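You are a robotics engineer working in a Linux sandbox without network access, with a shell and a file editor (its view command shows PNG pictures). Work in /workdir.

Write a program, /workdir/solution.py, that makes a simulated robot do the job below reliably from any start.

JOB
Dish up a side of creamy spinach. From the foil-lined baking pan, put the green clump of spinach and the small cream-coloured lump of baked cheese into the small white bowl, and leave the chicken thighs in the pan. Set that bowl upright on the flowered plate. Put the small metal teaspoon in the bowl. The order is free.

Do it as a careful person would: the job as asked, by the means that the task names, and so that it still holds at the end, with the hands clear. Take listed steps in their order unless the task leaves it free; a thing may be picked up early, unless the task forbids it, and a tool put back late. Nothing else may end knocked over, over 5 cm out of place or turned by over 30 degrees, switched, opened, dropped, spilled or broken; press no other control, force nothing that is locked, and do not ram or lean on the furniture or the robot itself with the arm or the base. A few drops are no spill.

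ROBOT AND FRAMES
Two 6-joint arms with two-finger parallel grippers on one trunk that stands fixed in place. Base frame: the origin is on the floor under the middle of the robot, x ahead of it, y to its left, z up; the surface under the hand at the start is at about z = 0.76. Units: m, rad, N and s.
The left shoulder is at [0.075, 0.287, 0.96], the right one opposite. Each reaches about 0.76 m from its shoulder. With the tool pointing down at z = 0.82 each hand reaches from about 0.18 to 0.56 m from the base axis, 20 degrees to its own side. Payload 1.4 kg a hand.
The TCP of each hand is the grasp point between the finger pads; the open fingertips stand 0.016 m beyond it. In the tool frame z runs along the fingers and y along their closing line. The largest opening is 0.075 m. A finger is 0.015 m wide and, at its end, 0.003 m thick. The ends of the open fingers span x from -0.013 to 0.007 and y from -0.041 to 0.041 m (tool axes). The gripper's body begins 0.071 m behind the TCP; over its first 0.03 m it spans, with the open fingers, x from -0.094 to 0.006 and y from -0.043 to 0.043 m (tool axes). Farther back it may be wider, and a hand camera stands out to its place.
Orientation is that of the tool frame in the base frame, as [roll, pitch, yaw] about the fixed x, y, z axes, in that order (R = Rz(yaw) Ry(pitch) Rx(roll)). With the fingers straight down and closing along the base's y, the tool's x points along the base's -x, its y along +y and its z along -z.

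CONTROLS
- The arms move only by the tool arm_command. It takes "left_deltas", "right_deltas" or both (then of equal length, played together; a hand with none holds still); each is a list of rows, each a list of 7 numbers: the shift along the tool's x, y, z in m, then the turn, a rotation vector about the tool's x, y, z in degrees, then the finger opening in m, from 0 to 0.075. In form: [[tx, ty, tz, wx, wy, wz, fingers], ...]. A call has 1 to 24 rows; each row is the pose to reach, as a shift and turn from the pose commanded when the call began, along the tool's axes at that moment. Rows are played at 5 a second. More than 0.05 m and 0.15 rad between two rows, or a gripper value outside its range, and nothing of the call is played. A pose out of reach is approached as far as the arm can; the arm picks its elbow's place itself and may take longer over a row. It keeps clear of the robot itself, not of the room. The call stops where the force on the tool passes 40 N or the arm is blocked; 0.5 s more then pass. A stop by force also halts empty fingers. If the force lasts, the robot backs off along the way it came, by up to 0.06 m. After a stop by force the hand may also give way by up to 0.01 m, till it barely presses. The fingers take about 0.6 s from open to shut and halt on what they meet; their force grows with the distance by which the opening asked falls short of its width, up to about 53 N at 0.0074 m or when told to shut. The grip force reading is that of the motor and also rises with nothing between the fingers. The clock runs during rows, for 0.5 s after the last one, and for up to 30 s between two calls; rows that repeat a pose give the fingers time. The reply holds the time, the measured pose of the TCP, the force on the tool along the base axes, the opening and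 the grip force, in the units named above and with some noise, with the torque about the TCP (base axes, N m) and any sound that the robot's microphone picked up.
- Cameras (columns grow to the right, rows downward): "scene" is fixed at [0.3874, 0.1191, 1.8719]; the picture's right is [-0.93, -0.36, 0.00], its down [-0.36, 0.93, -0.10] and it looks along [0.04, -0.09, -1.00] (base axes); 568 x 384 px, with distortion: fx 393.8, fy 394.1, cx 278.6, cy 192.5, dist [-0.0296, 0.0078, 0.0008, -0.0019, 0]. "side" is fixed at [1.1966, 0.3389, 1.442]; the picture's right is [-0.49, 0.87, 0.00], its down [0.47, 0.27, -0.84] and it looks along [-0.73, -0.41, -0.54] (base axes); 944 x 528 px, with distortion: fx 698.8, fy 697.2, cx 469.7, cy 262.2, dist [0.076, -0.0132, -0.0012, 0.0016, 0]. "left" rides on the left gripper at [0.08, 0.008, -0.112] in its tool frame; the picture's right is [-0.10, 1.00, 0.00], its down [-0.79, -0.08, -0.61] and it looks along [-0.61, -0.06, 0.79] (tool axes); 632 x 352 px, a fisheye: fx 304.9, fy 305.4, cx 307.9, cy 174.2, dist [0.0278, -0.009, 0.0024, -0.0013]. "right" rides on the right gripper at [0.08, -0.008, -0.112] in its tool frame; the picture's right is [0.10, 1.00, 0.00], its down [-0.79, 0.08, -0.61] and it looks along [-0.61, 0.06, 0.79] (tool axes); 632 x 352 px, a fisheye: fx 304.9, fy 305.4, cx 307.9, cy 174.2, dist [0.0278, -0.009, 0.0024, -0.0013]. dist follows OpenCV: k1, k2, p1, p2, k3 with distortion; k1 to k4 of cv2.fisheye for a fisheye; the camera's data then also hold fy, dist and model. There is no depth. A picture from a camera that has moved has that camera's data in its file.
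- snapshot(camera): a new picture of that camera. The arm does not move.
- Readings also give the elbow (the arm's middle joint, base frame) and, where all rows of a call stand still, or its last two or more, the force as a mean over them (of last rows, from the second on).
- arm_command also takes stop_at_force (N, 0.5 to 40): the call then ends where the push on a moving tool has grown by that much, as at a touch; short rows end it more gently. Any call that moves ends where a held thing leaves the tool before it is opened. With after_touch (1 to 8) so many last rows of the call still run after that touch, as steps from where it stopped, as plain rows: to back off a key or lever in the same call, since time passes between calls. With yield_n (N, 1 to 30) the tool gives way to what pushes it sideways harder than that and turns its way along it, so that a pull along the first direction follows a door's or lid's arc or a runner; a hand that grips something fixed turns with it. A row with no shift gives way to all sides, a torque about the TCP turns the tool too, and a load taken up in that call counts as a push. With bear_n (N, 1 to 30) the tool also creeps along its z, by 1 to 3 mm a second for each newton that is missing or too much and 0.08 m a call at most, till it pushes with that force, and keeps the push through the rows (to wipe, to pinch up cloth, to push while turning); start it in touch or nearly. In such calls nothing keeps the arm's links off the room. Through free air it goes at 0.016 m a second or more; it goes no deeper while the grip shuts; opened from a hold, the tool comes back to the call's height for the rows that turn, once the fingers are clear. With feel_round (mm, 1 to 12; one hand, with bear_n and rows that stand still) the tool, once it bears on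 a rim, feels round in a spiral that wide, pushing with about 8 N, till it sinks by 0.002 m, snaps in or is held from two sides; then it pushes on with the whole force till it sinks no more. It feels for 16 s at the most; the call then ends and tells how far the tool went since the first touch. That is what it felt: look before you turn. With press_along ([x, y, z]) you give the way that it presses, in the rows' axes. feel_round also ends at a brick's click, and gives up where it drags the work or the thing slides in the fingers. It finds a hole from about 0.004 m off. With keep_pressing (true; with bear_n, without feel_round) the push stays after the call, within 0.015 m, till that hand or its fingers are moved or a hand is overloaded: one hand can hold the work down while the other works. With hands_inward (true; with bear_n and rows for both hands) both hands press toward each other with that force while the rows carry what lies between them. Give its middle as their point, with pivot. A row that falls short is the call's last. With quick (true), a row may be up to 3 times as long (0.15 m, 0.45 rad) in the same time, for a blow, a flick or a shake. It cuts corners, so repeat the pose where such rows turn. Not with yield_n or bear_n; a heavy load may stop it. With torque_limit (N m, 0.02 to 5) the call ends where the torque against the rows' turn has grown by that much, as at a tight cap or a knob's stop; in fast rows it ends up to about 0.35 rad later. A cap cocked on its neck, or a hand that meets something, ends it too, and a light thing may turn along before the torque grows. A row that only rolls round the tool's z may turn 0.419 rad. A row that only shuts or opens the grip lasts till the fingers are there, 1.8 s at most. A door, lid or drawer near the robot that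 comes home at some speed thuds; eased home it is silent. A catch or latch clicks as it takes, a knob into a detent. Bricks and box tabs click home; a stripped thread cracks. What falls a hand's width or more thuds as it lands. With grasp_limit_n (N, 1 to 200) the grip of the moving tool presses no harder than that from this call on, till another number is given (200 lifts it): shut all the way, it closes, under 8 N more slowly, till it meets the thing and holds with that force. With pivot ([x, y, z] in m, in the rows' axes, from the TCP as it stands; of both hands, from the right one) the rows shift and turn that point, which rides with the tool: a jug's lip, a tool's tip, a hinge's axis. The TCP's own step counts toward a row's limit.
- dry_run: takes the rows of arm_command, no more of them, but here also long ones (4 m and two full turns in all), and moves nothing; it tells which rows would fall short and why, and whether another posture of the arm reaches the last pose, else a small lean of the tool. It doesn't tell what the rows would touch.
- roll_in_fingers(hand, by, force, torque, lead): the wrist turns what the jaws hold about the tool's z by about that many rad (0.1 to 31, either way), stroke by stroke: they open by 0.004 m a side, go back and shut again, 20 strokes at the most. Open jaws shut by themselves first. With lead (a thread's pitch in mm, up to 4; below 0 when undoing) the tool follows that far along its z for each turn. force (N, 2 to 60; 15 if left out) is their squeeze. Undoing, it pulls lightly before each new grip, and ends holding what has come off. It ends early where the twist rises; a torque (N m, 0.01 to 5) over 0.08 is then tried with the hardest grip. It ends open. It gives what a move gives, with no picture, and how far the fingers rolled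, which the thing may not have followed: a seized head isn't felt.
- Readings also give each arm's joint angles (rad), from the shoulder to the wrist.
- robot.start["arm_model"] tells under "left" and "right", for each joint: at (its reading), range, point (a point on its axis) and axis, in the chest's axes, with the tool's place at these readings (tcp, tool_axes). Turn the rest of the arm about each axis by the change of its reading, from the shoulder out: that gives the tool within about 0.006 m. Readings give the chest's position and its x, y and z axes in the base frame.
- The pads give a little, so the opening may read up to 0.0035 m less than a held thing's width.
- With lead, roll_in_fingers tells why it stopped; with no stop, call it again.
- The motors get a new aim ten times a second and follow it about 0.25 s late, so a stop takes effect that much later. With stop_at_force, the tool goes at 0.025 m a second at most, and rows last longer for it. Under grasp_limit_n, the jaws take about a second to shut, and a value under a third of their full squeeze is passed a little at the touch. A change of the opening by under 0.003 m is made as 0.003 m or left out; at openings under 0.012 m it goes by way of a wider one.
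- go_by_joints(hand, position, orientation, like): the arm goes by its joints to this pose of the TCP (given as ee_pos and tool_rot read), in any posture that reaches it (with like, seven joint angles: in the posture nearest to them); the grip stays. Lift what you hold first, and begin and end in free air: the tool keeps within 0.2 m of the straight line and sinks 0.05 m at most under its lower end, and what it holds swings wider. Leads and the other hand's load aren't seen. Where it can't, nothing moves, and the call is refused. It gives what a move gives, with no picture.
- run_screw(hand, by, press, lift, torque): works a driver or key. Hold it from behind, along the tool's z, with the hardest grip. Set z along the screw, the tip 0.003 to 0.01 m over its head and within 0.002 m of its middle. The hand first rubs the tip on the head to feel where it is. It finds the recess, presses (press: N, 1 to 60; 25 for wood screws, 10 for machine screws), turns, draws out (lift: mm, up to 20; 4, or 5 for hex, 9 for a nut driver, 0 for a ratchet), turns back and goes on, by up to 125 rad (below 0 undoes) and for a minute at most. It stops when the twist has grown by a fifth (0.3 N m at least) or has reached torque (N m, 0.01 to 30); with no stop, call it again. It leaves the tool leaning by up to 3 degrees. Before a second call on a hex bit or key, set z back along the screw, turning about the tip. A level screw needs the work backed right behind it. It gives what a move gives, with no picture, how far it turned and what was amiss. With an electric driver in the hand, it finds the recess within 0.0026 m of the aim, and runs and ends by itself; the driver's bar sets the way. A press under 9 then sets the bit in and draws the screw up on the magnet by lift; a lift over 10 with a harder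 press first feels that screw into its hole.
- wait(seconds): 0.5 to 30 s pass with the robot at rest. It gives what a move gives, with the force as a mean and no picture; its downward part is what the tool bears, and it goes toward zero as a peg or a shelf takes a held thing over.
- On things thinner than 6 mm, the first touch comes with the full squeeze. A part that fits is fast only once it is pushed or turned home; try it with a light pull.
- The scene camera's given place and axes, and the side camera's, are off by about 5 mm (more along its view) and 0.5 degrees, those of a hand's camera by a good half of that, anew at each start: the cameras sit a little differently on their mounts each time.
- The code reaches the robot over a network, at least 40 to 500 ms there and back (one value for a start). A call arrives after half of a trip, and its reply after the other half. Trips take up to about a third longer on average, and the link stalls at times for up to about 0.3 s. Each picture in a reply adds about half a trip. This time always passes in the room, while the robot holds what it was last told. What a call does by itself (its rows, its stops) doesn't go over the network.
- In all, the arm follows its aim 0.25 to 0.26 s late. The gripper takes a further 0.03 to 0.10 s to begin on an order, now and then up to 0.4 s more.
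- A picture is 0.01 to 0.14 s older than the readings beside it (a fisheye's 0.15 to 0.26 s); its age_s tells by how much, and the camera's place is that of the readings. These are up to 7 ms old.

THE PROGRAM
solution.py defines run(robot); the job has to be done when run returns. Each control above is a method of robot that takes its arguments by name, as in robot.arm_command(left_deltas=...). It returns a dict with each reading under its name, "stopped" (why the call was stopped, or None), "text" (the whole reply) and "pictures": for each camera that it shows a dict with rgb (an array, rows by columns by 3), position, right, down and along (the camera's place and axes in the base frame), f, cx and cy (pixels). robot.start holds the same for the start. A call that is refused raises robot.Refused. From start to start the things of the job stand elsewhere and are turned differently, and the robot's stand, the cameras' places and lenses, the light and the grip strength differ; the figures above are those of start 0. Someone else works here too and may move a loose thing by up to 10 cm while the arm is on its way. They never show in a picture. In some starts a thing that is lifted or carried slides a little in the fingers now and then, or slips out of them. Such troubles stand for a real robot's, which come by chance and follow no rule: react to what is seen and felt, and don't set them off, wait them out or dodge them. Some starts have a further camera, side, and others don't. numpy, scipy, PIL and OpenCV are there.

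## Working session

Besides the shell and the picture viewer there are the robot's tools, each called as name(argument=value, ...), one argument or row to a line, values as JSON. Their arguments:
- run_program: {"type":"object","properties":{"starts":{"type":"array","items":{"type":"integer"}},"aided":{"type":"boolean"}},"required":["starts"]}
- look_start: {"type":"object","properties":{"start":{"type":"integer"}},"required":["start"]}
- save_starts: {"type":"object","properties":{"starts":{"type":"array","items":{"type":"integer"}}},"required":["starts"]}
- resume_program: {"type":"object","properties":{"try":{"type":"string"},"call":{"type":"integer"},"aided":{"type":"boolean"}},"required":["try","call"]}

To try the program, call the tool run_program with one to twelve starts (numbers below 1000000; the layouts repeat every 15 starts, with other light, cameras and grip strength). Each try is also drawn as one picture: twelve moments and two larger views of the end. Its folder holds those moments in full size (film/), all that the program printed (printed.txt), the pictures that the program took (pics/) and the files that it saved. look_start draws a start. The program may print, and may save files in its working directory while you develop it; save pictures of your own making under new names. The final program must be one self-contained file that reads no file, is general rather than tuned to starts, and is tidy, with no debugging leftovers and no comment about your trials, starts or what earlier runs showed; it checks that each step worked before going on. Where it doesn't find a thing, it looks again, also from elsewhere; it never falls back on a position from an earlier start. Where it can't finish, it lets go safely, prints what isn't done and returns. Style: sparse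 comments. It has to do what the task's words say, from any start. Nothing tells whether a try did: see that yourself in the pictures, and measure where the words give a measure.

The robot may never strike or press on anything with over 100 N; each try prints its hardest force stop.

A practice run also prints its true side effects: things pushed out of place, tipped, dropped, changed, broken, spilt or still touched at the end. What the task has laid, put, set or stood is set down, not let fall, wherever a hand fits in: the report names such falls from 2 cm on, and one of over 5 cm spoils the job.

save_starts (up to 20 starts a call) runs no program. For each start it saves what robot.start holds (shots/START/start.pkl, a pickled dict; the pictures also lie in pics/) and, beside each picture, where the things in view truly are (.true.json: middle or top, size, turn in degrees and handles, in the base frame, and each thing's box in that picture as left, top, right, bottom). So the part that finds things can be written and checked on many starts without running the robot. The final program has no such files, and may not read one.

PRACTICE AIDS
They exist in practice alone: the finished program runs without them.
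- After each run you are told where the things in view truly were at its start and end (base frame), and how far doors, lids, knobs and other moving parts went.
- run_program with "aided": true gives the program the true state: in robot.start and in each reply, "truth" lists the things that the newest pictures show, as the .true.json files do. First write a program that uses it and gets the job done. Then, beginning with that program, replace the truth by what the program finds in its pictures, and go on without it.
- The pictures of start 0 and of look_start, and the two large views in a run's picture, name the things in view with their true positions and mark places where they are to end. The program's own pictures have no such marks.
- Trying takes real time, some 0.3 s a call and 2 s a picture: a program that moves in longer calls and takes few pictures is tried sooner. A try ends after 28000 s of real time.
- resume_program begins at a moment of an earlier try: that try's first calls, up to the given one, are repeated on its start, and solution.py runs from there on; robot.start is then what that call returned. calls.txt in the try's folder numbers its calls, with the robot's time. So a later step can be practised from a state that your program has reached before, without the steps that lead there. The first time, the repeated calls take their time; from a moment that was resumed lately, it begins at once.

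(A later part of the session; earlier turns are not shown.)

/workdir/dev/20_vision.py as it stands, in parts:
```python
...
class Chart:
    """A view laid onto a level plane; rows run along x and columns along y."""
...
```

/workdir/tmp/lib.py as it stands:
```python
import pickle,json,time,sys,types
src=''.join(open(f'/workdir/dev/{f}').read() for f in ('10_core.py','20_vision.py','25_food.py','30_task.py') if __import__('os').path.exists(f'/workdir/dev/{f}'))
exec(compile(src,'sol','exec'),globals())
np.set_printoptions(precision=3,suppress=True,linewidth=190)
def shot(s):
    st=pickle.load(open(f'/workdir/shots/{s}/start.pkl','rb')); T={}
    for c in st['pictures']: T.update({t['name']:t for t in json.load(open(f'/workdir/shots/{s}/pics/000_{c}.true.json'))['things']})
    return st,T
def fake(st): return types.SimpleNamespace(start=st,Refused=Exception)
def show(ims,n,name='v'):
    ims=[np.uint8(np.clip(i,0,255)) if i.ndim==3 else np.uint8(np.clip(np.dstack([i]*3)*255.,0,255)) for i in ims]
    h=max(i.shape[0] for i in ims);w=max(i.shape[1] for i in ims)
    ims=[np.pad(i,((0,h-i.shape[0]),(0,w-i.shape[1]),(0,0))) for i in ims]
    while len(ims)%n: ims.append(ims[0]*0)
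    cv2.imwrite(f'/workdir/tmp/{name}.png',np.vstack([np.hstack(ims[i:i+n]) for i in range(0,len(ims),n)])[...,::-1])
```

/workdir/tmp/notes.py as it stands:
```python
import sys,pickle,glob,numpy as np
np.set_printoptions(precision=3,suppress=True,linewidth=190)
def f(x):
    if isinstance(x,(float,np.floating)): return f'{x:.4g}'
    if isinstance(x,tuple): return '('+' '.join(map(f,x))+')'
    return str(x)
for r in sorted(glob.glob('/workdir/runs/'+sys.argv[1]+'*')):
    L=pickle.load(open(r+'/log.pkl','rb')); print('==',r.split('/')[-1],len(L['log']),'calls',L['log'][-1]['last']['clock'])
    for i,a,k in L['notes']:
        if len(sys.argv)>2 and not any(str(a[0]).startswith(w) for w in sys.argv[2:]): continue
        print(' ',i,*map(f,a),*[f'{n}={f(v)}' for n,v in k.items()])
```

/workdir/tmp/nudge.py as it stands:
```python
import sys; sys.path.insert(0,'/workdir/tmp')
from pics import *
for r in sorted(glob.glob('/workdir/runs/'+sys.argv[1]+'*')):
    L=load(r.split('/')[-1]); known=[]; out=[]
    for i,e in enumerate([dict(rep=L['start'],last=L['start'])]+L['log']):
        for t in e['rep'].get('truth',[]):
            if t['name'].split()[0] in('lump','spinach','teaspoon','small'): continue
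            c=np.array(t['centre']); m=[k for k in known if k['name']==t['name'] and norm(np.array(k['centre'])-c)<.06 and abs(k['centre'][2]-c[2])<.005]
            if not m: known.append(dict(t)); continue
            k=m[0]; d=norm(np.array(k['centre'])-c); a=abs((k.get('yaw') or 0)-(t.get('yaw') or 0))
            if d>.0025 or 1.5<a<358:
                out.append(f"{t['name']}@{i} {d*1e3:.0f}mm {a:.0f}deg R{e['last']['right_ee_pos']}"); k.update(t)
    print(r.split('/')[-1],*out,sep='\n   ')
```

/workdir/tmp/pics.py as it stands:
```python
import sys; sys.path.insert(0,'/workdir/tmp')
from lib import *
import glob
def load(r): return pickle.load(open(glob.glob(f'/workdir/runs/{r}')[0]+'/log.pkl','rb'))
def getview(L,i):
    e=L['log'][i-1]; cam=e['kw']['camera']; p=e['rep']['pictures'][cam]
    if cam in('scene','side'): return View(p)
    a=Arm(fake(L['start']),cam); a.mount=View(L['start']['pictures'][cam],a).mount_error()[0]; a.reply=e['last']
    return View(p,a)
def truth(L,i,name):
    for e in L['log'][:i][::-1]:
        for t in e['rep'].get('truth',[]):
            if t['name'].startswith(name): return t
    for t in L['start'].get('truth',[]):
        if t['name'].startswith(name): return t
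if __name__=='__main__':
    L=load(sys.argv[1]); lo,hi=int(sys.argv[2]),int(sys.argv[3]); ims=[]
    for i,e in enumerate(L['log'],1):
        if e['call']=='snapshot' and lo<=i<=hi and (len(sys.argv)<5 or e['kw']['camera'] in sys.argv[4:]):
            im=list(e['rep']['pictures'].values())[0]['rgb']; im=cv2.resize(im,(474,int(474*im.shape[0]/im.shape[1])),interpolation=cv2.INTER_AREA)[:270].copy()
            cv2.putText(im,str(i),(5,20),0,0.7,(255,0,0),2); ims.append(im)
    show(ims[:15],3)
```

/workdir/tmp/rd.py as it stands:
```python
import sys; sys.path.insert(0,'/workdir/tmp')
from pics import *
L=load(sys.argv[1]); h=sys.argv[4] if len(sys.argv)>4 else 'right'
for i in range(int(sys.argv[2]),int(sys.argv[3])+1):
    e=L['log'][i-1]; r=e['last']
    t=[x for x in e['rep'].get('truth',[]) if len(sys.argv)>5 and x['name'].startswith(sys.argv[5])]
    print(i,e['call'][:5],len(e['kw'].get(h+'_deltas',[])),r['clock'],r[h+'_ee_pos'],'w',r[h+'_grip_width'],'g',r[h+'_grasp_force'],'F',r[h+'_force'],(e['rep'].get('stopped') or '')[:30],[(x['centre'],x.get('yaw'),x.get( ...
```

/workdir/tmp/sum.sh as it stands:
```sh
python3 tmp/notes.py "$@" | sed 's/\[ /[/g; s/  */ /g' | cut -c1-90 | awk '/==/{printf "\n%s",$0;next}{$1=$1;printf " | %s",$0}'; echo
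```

run_program(
  starts=[12,13,14,15,22,26],
  aided=true,
)

```text
start 12: the program ran to its end; ended at 282 s after 158 calls; force stops 0; side effects: none; picture: runs/015_start12/film.png
truly, at the start (base frame, m): lump of baked cheese with spinach middle [0.541, 0.247, 0.769]; small bowl middle [0.401, -0.044, 0.794], turned -80.0 degrees; spinach clump middle [0.606, 0.309, 0.772]; flowered plate middle [0.669, -0.053, 0.771], turned 90.0 degrees; teaspoon middle [0.414, -0.181, 0.767], turned 178.0 degrees; salt shaker middle [0.37, -0.3, 0.804], turned 90.0 degrees; pepper mill middle [0.46, -0.295, 0.85], turned 90.0 degrees; baked chicken thigh middle [0.55, 0.345, 0.776]; baked chicken thigh middle [0.632, 0.221, 0.776]; foil-lined baking pan middle [0.648, 0.251, 0.788], turned -10.0 degrees
truly, at the end (base frame, m): lump of baked cheese with spinach middle [0.665, -0.042, 0.78]; small bowl middle [0.657, -0.054, 0.8], turned -105.0 degrees; spinach clump middle [0.664, -0.071, 0.783]; flowered plate middle [0.669, -0.053, 0.771], turned 90.0 degrees; teaspoon middle [0.68, -0.064, 0.813], turned 166.0 degrees; lid middle [0.41, 0.56, 0.821], turned 94.0 degrees; food box middle [0.41, 0.56, 0.791], turned 94.0 degrees; salt shaker middle [0.37, -0.3, 0.804], turned 90.0 degrees; pepper mill middle [0.46, -0.295, 0.85], turned 90.0 degrees; dinner plate middle [0.48, -0.5, 0.779], turned 90.0 degrees; dinner plate middle [0.48, -0.5, 0.772], turned 90.0 degrees; water jug middle [0.415, 0.765, 0.865], turned -100.0 degrees; baked chicken thigh middle [0.546, 0.348, 0.776]; tumbler middle [0.59, -0.32, 0.806], turned 90.0 degrees
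[61] Setback: the fingers missed the spinach

start 13: the program ran to its end; ended at 334 s after 183 calls; force stops 0; side effects: none; picture: runs/015_start13/film.png
truly, at the start (base frame, m): lump of baked cheese with spinach middle [0.541, 0.247, 0.769]; small bowl middle [0.44, 0.0, 0.794], turned 90.0 degrees; spinach clump middle [0.606, 0.309, 0.772]; flowered plate middle [0.705, -0.073, 0.771], turned -97.0 degrees; teaspoon middle [0.403, -0.171, 0.767], turned 47.0 degrees; salt shaker middle [0.37, -0.3, 0.804], turned 90.0 degrees; pepper mill middle [0.46, -0.295, 0.85], turned 90.0 degrees; baked chicken thigh middle [0.55, 0.345, 0.776]; baked chicken thigh middle [0.632, 0.221, 0.776]; foil-lined baking pan middle [0.648, 0.251, 0.788], turned -10.0 degrees; lid middle [0.41, 0.56, 0.821], turned 94.0 degrees
truly, at the end (base frame, m): lump of baked cheese with spinach middle [0.703, -0.058, 0.781]; small bowl middle [0.706, -0.073, 0.8], turned 72.0 degrees; spinach clump middle [0.716, -0.083, 0.783]; flowered plate middle [0.705, -0.073, 0.771], turned -97.0 degrees; teaspoon middle [0.722, -0.054, 0.817], turned -92.0 degrees; lid middle [0.41, 0.56, 0.821], turned 94.0 degrees; food box middle [0.41, 0.56, 0.791], turned 94.0 degrees; salt shaker middle [0.37, -0.3, 0.804], turned 90.0 degrees; pepper mill middle [0.46, -0.295, 0.85], turned 90.0 degrees; dinner plate middle [0.48, -0.5, 0.779], turned 90.0 degrees; dinner plate middle [0.48, -0.5, 0.772], turned 90.0 degrees; water jug middle [0.415, 0.765, 0.865], turned -100.0 degrees; baked chicken thigh middle [0.549, 0.346, 0.776]; tumbler middle [0.59, -0.32, 0.806], turned 90.0 degrees
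[77] Setback: the teaspoon is not where it was seen
[115] Setback: the teaspoon does not show in the bowl
[124] Setback: the teaspoon is not where it was seen
[135] Setback: the teaspoon is not where it was seen
[145] Setback: the teaspoon is not where it was seen
[151] Setback: the teaspoon is out of reach
[153] Not done: the teaspoon is not in the bowl

start 14: the program ran to its end; ended at 312 s after 158 calls; force stops 0; side effects: none; picture: runs/015_start14/film.png
truly, at the start (base frame, m): lump of baked cheese with spinach middle [0.541, 0.197, 0.769]; small bowl middle [0.44, -0.05, 0.794], turned 90.0 degrees; spinach clump middle [0.606, 0.26, 0.772]; flowered plate middle [0.73, -0.158, 0.771], turned 177.0 degrees; teaspoon middle [0.424, -0.212, 0.767], turned 63.0 degrees; salt shaker middle [0.37, -0.35, 0.804], turned 90.0 degrees; pepper mill middle [0.46, -0.345, 0.85], turned 90.0 degrees; baked chicken thigh middle [0.55, 0.295, 0.776]; baked chicken thigh middle [0.632, 0.171, 0.776]; foil-lined baking pan middle [0.648, 0.202, 0.788], turned -10.0 degrees; lid middle [0.41, 0.51, 0.821], turned 94.0 degrees
truly, at the end (base frame, m): lump of baked cheese with spinach middle [0.73, -0.149, 0.78]; small bowl middle [0.72, -0.153, 0.8], turned 55.0 degrees; spinach clump middle [0.724, -0.175, 0.784]; flowered plate middle [0.73, -0.158, 0.771], turned 177.0 degrees; teaspoon middle [0.71, -0.18, 0.813], turned 90.0 degrees; lid middle [0.41, 0.51, 0.821], turned 94.0 degrees; food box middle [0.41, 0.51, 0.791], turned 94.0 degrees; salt shaker middle [0.37, -0.35, 0.804], turned 90.0 degrees; pepper mill middle [0.46, -0.345, 0.85], turned 90.0 degrees; dinner plate middle [0.48, -0.55, 0.779], turned 90.0 degrees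; dinner plate middle [0.48, -0.55, 0.772], turned 90.0 degrees; water jug middle [0.415, 0.715, 0.865], turned -100.0 degrees; tumbler middle [0.59, -0.37, 0.806], turned 90.0 degrees; baked chicken thigh middle [0.55, 0.295, 0.776]
[90] Setback: the teaspoon is not where it was seen

start 15: the program ran to its end; ended at 231 s after 135 calls; force stops 0; side effects: none; picture: runs/015_start15/film.png
truly, at the start (base frame, m): lump of baked cheese with spinach middle [0.491, 0.197, 0.769]; small bowl middle [0.39, -0.05, 0.794], turned 90.0 degrees; spinach clump middle [0.556, 0.259, 0.772]; flowered plate middle [0.683, -0.128, 0.771], turned 10.0 degrees; teaspoon middle [0.41, -0.205, 0.767], turned 129.0 degrees; pepper mill middle [0.41, -0.345, 0.85], turned 90.0 degrees; salt shaker middle [0.32, -0.35, 0.804], turned 90.0 degrees; baked chicken thigh middle [0.5, 0.295, 0.776]; baked chicken thigh middle [0.582, 0.171, 0.776]; foil-lined baking pan middle [0.598, 0.202, 0.788], turned -10.0 degrees; tumbler middle [0.54, -0.37, 0.806], turned 90.0 degrees; lid middle [0.36, 0.51, 0.821], turned 94.0 degrees; food box middle [0.36, 0.51, 0.791], turned 94.0 degrees; baked chicken thigh middle [0.647, 0.259, 0.775]
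truly, at the end (base frame, m): lump of baked cheese with spinach middle [0.684, -0.119, 0.78]; small bowl middle [0.676, -0.126, 0.8], turned 53.0 degrees; spinach clump middle [0.68, -0.147, 0.784]; flowered plate middle [0.683, -0.128, 0.771], turned 10.0 degrees; teaspoon middle [0.693, -0.151, 0.816], turned 90.0 degrees; lid middle [0.36, 0.51, 0.821], turned 94.0 degrees; food box middle [0.36, 0.51, 0.791], turned 94.0 degrees; salt shaker middle [0.32, -0.35, 0.804], turned 90.0 degrees; pepper mill middle [0.41, -0.345, 0.85], turned 90.0 degrees; dinner plate middle [0.43, -0.55, 0.779], turned 90.0 degrees; dinner plate middle [0.43, -0.55, 0.772], turned 90.0 degrees; water jug middle [0.365, 0.715, 0.865], turned -100.0 degrees; tumbler middle [0.54, -0.37, 0.806], turned 90.0 degrees; baked chicken thigh middle [0.5, 0.295, 0.776]; trivet middle [0.555, 0.685, 0.769], turned 90.0 degrees; tumbler middle [0.655, -0.36, 0.806], turned 90.0 degrees

start 22: the program ran to its end; ended at 270 s after 131 calls; force stops 0; side effects: none; picture: runs/015_start22/film.png
truly, at the start (base frame, m): lump of baked cheese with spinach middle [0.541, 0.147, 0.769]; small bowl middle [0.44, -0.1, 0.794], turned 90.0 degrees; spinach clump middle [0.606, 0.21, 0.772]; flowered plate middle [0.769, -0.17, 0.771], turned -175.0 degrees; teaspoon middle [0.428, -0.229, 0.767], turned 157.0 degrees; salt shaker middle [0.37, -0.4, 0.804], turned 90.0 degrees; pepper mill middle [0.46, -0.395, 0.85], turned 90.0 degrees; baked chicken thigh middle [0.55, 0.245, 0.776]; baked chicken thigh middle [0.632, 0.121, 0.776]; lid middle [0.41, 0.46, 0.821], turned 94.0 degrees
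truly, at the end (base frame, m): lump of baked cheese with spinach middle [0.776, -0.174, 0.781]; small bowl middle [0.761, -0.178, 0.8], turned 50.0 degrees; spinach clump middle [0.761, -0.203, 0.785]; flowered plate middle [0.769, -0.17, 0.771], turned -175.0 degrees; teaspoon middle [0.758, -0.212, 0.814], turned 112.0 degrees; lid middle [0.41, 0.46, 0.821], turned 94.0 degrees; salt shaker middle [0.37, -0.4, 0.804], turned 90.0 degrees; pepper mill middle [0.46, -0.395, 0.85], turned 90.0 degrees; food box middle [0.41, 0.46, 0.791], turned 94.0 degrees; water jug middle [0.415, 0.665, 0.865], turned -100.0 degrees; dinner plate middle [0.48, -0.6, 0.779], turned 90.0 degrees; dinner plate middle [0.48, -0.6, 0.772], turned 90.0 degrees; tumbler middle [0.59, -0.42, 0.806], turned 90.0 degrees; baked chicken thigh middle [0.55, 0.245, 0.776]; trivet middle [0.605, 0.635, 0.769], turned 90.0 degrees

start 26: the program ran to its end; ended at 415 s after 194 calls; force stops 0; side effects: none; picture: runs/015_start26/film.png
truly, at the start (base frame, m): lump of baked cheese with spinach middle [0.541, 0.197, 0.769]; small bowl middle [0.383, -0.085, 0.794], turned 178.0 degrees; spinach clump middle [0.606, 0.26, 0.772]; flowered plate middle [0.738, -0.113, 0.771], turned 2.0 degrees; teaspoon middle [0.446, -0.268, 0.767], turned -9.0 degrees; salt shaker middle [0.37, -0.35, 0.804], turned 90.0 degrees; pepper mill middle [0.46, -0.345, 0.85], turned 90.0 degrees; tumbler middle [0.59, -0.37, 0.806], turned 90.0 degrees; baked chicken thigh middle [0.55, 0.295, 0.776]
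truly, at the end (base frame, m): lump of baked cheese with spinach middle [0.736, -0.109, 0.78]; small bowl middle [0.736, -0.12, 0.8], turned 142.0 degrees; spinach clump middle [0.73, -0.137, 0.784]; flowered plate middle [0.738, -0.113, 0.771], turned 2.0 degrees; teaspoon middle [0.698, -0.14, 0.818], turned 70.0 degrees; lid middle [0.41, 0.51, 0.821], turned 94.0 degrees; food box middle [0.41, 0.51, 0.791], turned 94.0 degrees; salt shaker middle [0.37, -0.35, 0.804], turned 90.0 degrees; pepper mill middle [0.46, -0.345, 0.85], turned 90.0 degrees; dinner plate middle [0.48, -0.55, 0.779], turned 90.0 degrees; dinner plate middle [0.48, -0.55, 0.772], turned 90.0 degrees; water jug middle [0.415, 0.715, 0.865], turned -100.0 degrees; tumbler middle [0.59, -0.37, 0.806], turned 90.0 degrees; baked chicken thigh middle [0.549, 0.296, 0.776]
[92] Setback: the right arm was stopped: stopped in row 4 (right hand): the held thing left the tool; the commanded pose is now the measured one
[109] Setback: the teaspoon is not where it was seen
[120] Setback: the teaspoon is not where it was seen
[129] Setback: the teaspoon is not where it was seen
[139] Setback: the teaspoon is not where it was seen
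[154] Setback: the teaspoon is not where it was seen
[157] Not done: the teaspoon is not in the bowl
```

```bash
cd /workdir; python3 tmp/nudge.py 015; sh tmp/sum.sh 015_start13 spoon handle; sh tmp/sum.sh 015_start26 spoon handle width; python3 tmp/rd.py 015_start26 85 95 right teas | cut -c1-180; python3 - <<'EOF'
import sys; sys.path.insert(0,'/workdir/tmp')
from pics import *
ims=[]
for r,lo,hi in(('015_start13',100,116),('015_start26',86,103)):
    L=load(r)
    for i in range(lo,hi):
        e=L['log'][i-1]
        if e['call']=='snapshot' and e['kw']['camera']!='side':
            v=getview(L,i); b=np.array(truth(L,i,'small bowl')['centre'])+[0,0,.034]
            im=np.uint8(Chart(v,b,.12,b[2],.0008).rgb)[:300,:300].copy(); cv2.putText(im,f'{r[-2:]} {i}',(2,14),0,.5,(255,0,0),1); ims.append(im)
show(ims[:10],5)
EOF
```

```text
015_start12
   baked chicken thigh@62 4mm 0deg R[0.2881, -0.4735, 1.0201]
   baked chicken thigh@82 8mm 0deg R[0.2882, -0.4735, 1.02]
015_start13
015_start14
015_start15
015_start22
   baked chicken thigh@53 6mm 0deg R[0.2869, -0.4729, 1.0195]
015_start26

== 015_start13 183 calls 334.1 | 72 spoon seen [0.404 -0.177] 45 0.8906 | 75 spoon ([0.405 -0.171] 0.7505 0.8976) | 77 spoon None | 85 spoon seen [0.383 -0.133] 39 0.6641 | 88 spoon ([0.386 -0.128] 0.5411 0.5124) | 90 spoon ([0.384 -0.126] 0.5934 0.5548) | 92 spoon ([0.376 -0.13 ] 0.6458 0.5942) | 92 spoon grip [0.38 -0.127 0.768] 37 -1 0.02055 [0.286 0.296 -0.911] | 108 spoon put [0.448 0.008 0.83 ] -51.56 -0.01269 | 115 handle None | 121 spoon seen [0.351 -0.356] 271 0.6445 | 124 spoon None | 132 spoon seen [0.581 -0.04 ] 74 0.598 | 135 spoon None | 143 spoon seen [0.253 -0.543] 181 0.5426 | 145 spoon None | 151 spoon seen [0.739 -0.22 ] 184 0.5079

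== 015_start26 194 calls 414.1 | 22 width cheese 0.7639 0.017 | 54 width spinach 0.7652 0.0209 | 71 spoon seen [0.445 -0.26 ] 348 0.9292 | 73 spoon ([0.437 -0.271] 6.144 0.8766) | 75 spoon ([0.436 -0.272] 6.144 0.8396) | 77 spoon ([0.421 -0.268] 6.144 0.7947) | 77 spoon grip [0.426 -0.269 0.768] 352 -1 0.01191 [0.27 -0.303 -0.914] | 83 width teaspoon 0.7628 0.006 | 106 spoon seen [0.622 -0.052] 65 0.6658 | 109 spoon None | 118 spoon seen [0.273 -0.208] 341 0.5136 | 120 spoon None | 127 spoon seen [0.594 -0.59 ] 83 0.5177 | 129 spoon None | 135 spoon seen [0.268 0.181] 282 0.518 | 139 spoon None | 150 spoon seen [0.604 -0.11 ] 95 0.6858 | 154 spoon None | 174 width bowl 0.7819 0.0108
85 arm_c 7 165.6 [0.4214, -0.2645, 0.8739] w 0.006 g 24.7 F [-3.5, -1.2, -0.8]  [([0.444, -0.27, 0.863], -9.0, 5)] []
86 arm_c 24 171.3 [0.4046, -0.1666, 0.8815] w 0.006 g 24.5 F [6.3, 1.2, -0.3]  [([0.406, -0.145, 0.866], 88.0, 15)] []
87 arm_c 17 175.4 [0.394, -0.0917, 0.8859] w 0.006 g 24.9 F [-1.4, -1.2, -1.2]  [([0.38, -0.071, 0.873], 133.0, 7)] []
88 snaps 0 175.4 [0.394, -0.0917, 0.8859] w 0.006 g 24.9 F [-1.4, -1.2, -1.2]  [([0.38, -0.071, 0.873], 133.0, 7)] []
89 arm_c 8 178.4 [0.3932, -0.1103, 0.8848] w 0.006 g 24.9 F [-0.7, 0.3, -1.4]  [([0.383, -0.093, 0.868], 131.0, 28)] []
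90 arm_c 8 180.8 [0.3925, -0.1103, 0.8383] w 0.006 g 25.3 F [-0.5, -0.3, -1.5]  [([0.383, -0.094, 0.822], 131.0, 28)] []
91 snaps 0 180.8 [0.3925, -0.1103, 0.8383] w 0.006 g 25.3 F [-0.5, -0.3, -1.5]  [([0.383, -0.094, 0.822], 131.0, 28)] []
92 arm_c 4 183.0 [0.3946, -0.1107, 0.8292] w 0.0 g 45.9 F [0.1, 0.4, -0.1] stopped in row 4 (right hand): [([0.393, -0.093, 0.812], 139.0, 100)] []
93 arm_c 0 184.3 [0.3946, -0.1106, 0.8292] w 0.0 g 46.8 F [0.5, 0.0, 0.3]  [([0.393, -0.093, 0.812], 139.0, 100)] []
94 go_by 0 185.3 [0.3946, -0.1106, 0.8292] w 0.0 g 45.3 F [0.4, 0.7, 0.2]  [([0.393, -0.093, 0.812], 139.0, 100)] []
95 arm_c 3 186.6 [0.3944, -0.1104, 0.8291] w 0.018 g 0.0 F [-0.4, 0.1, 0.1]  [([0.393, -0.093, 0.812], 139.0, 100)] []
```

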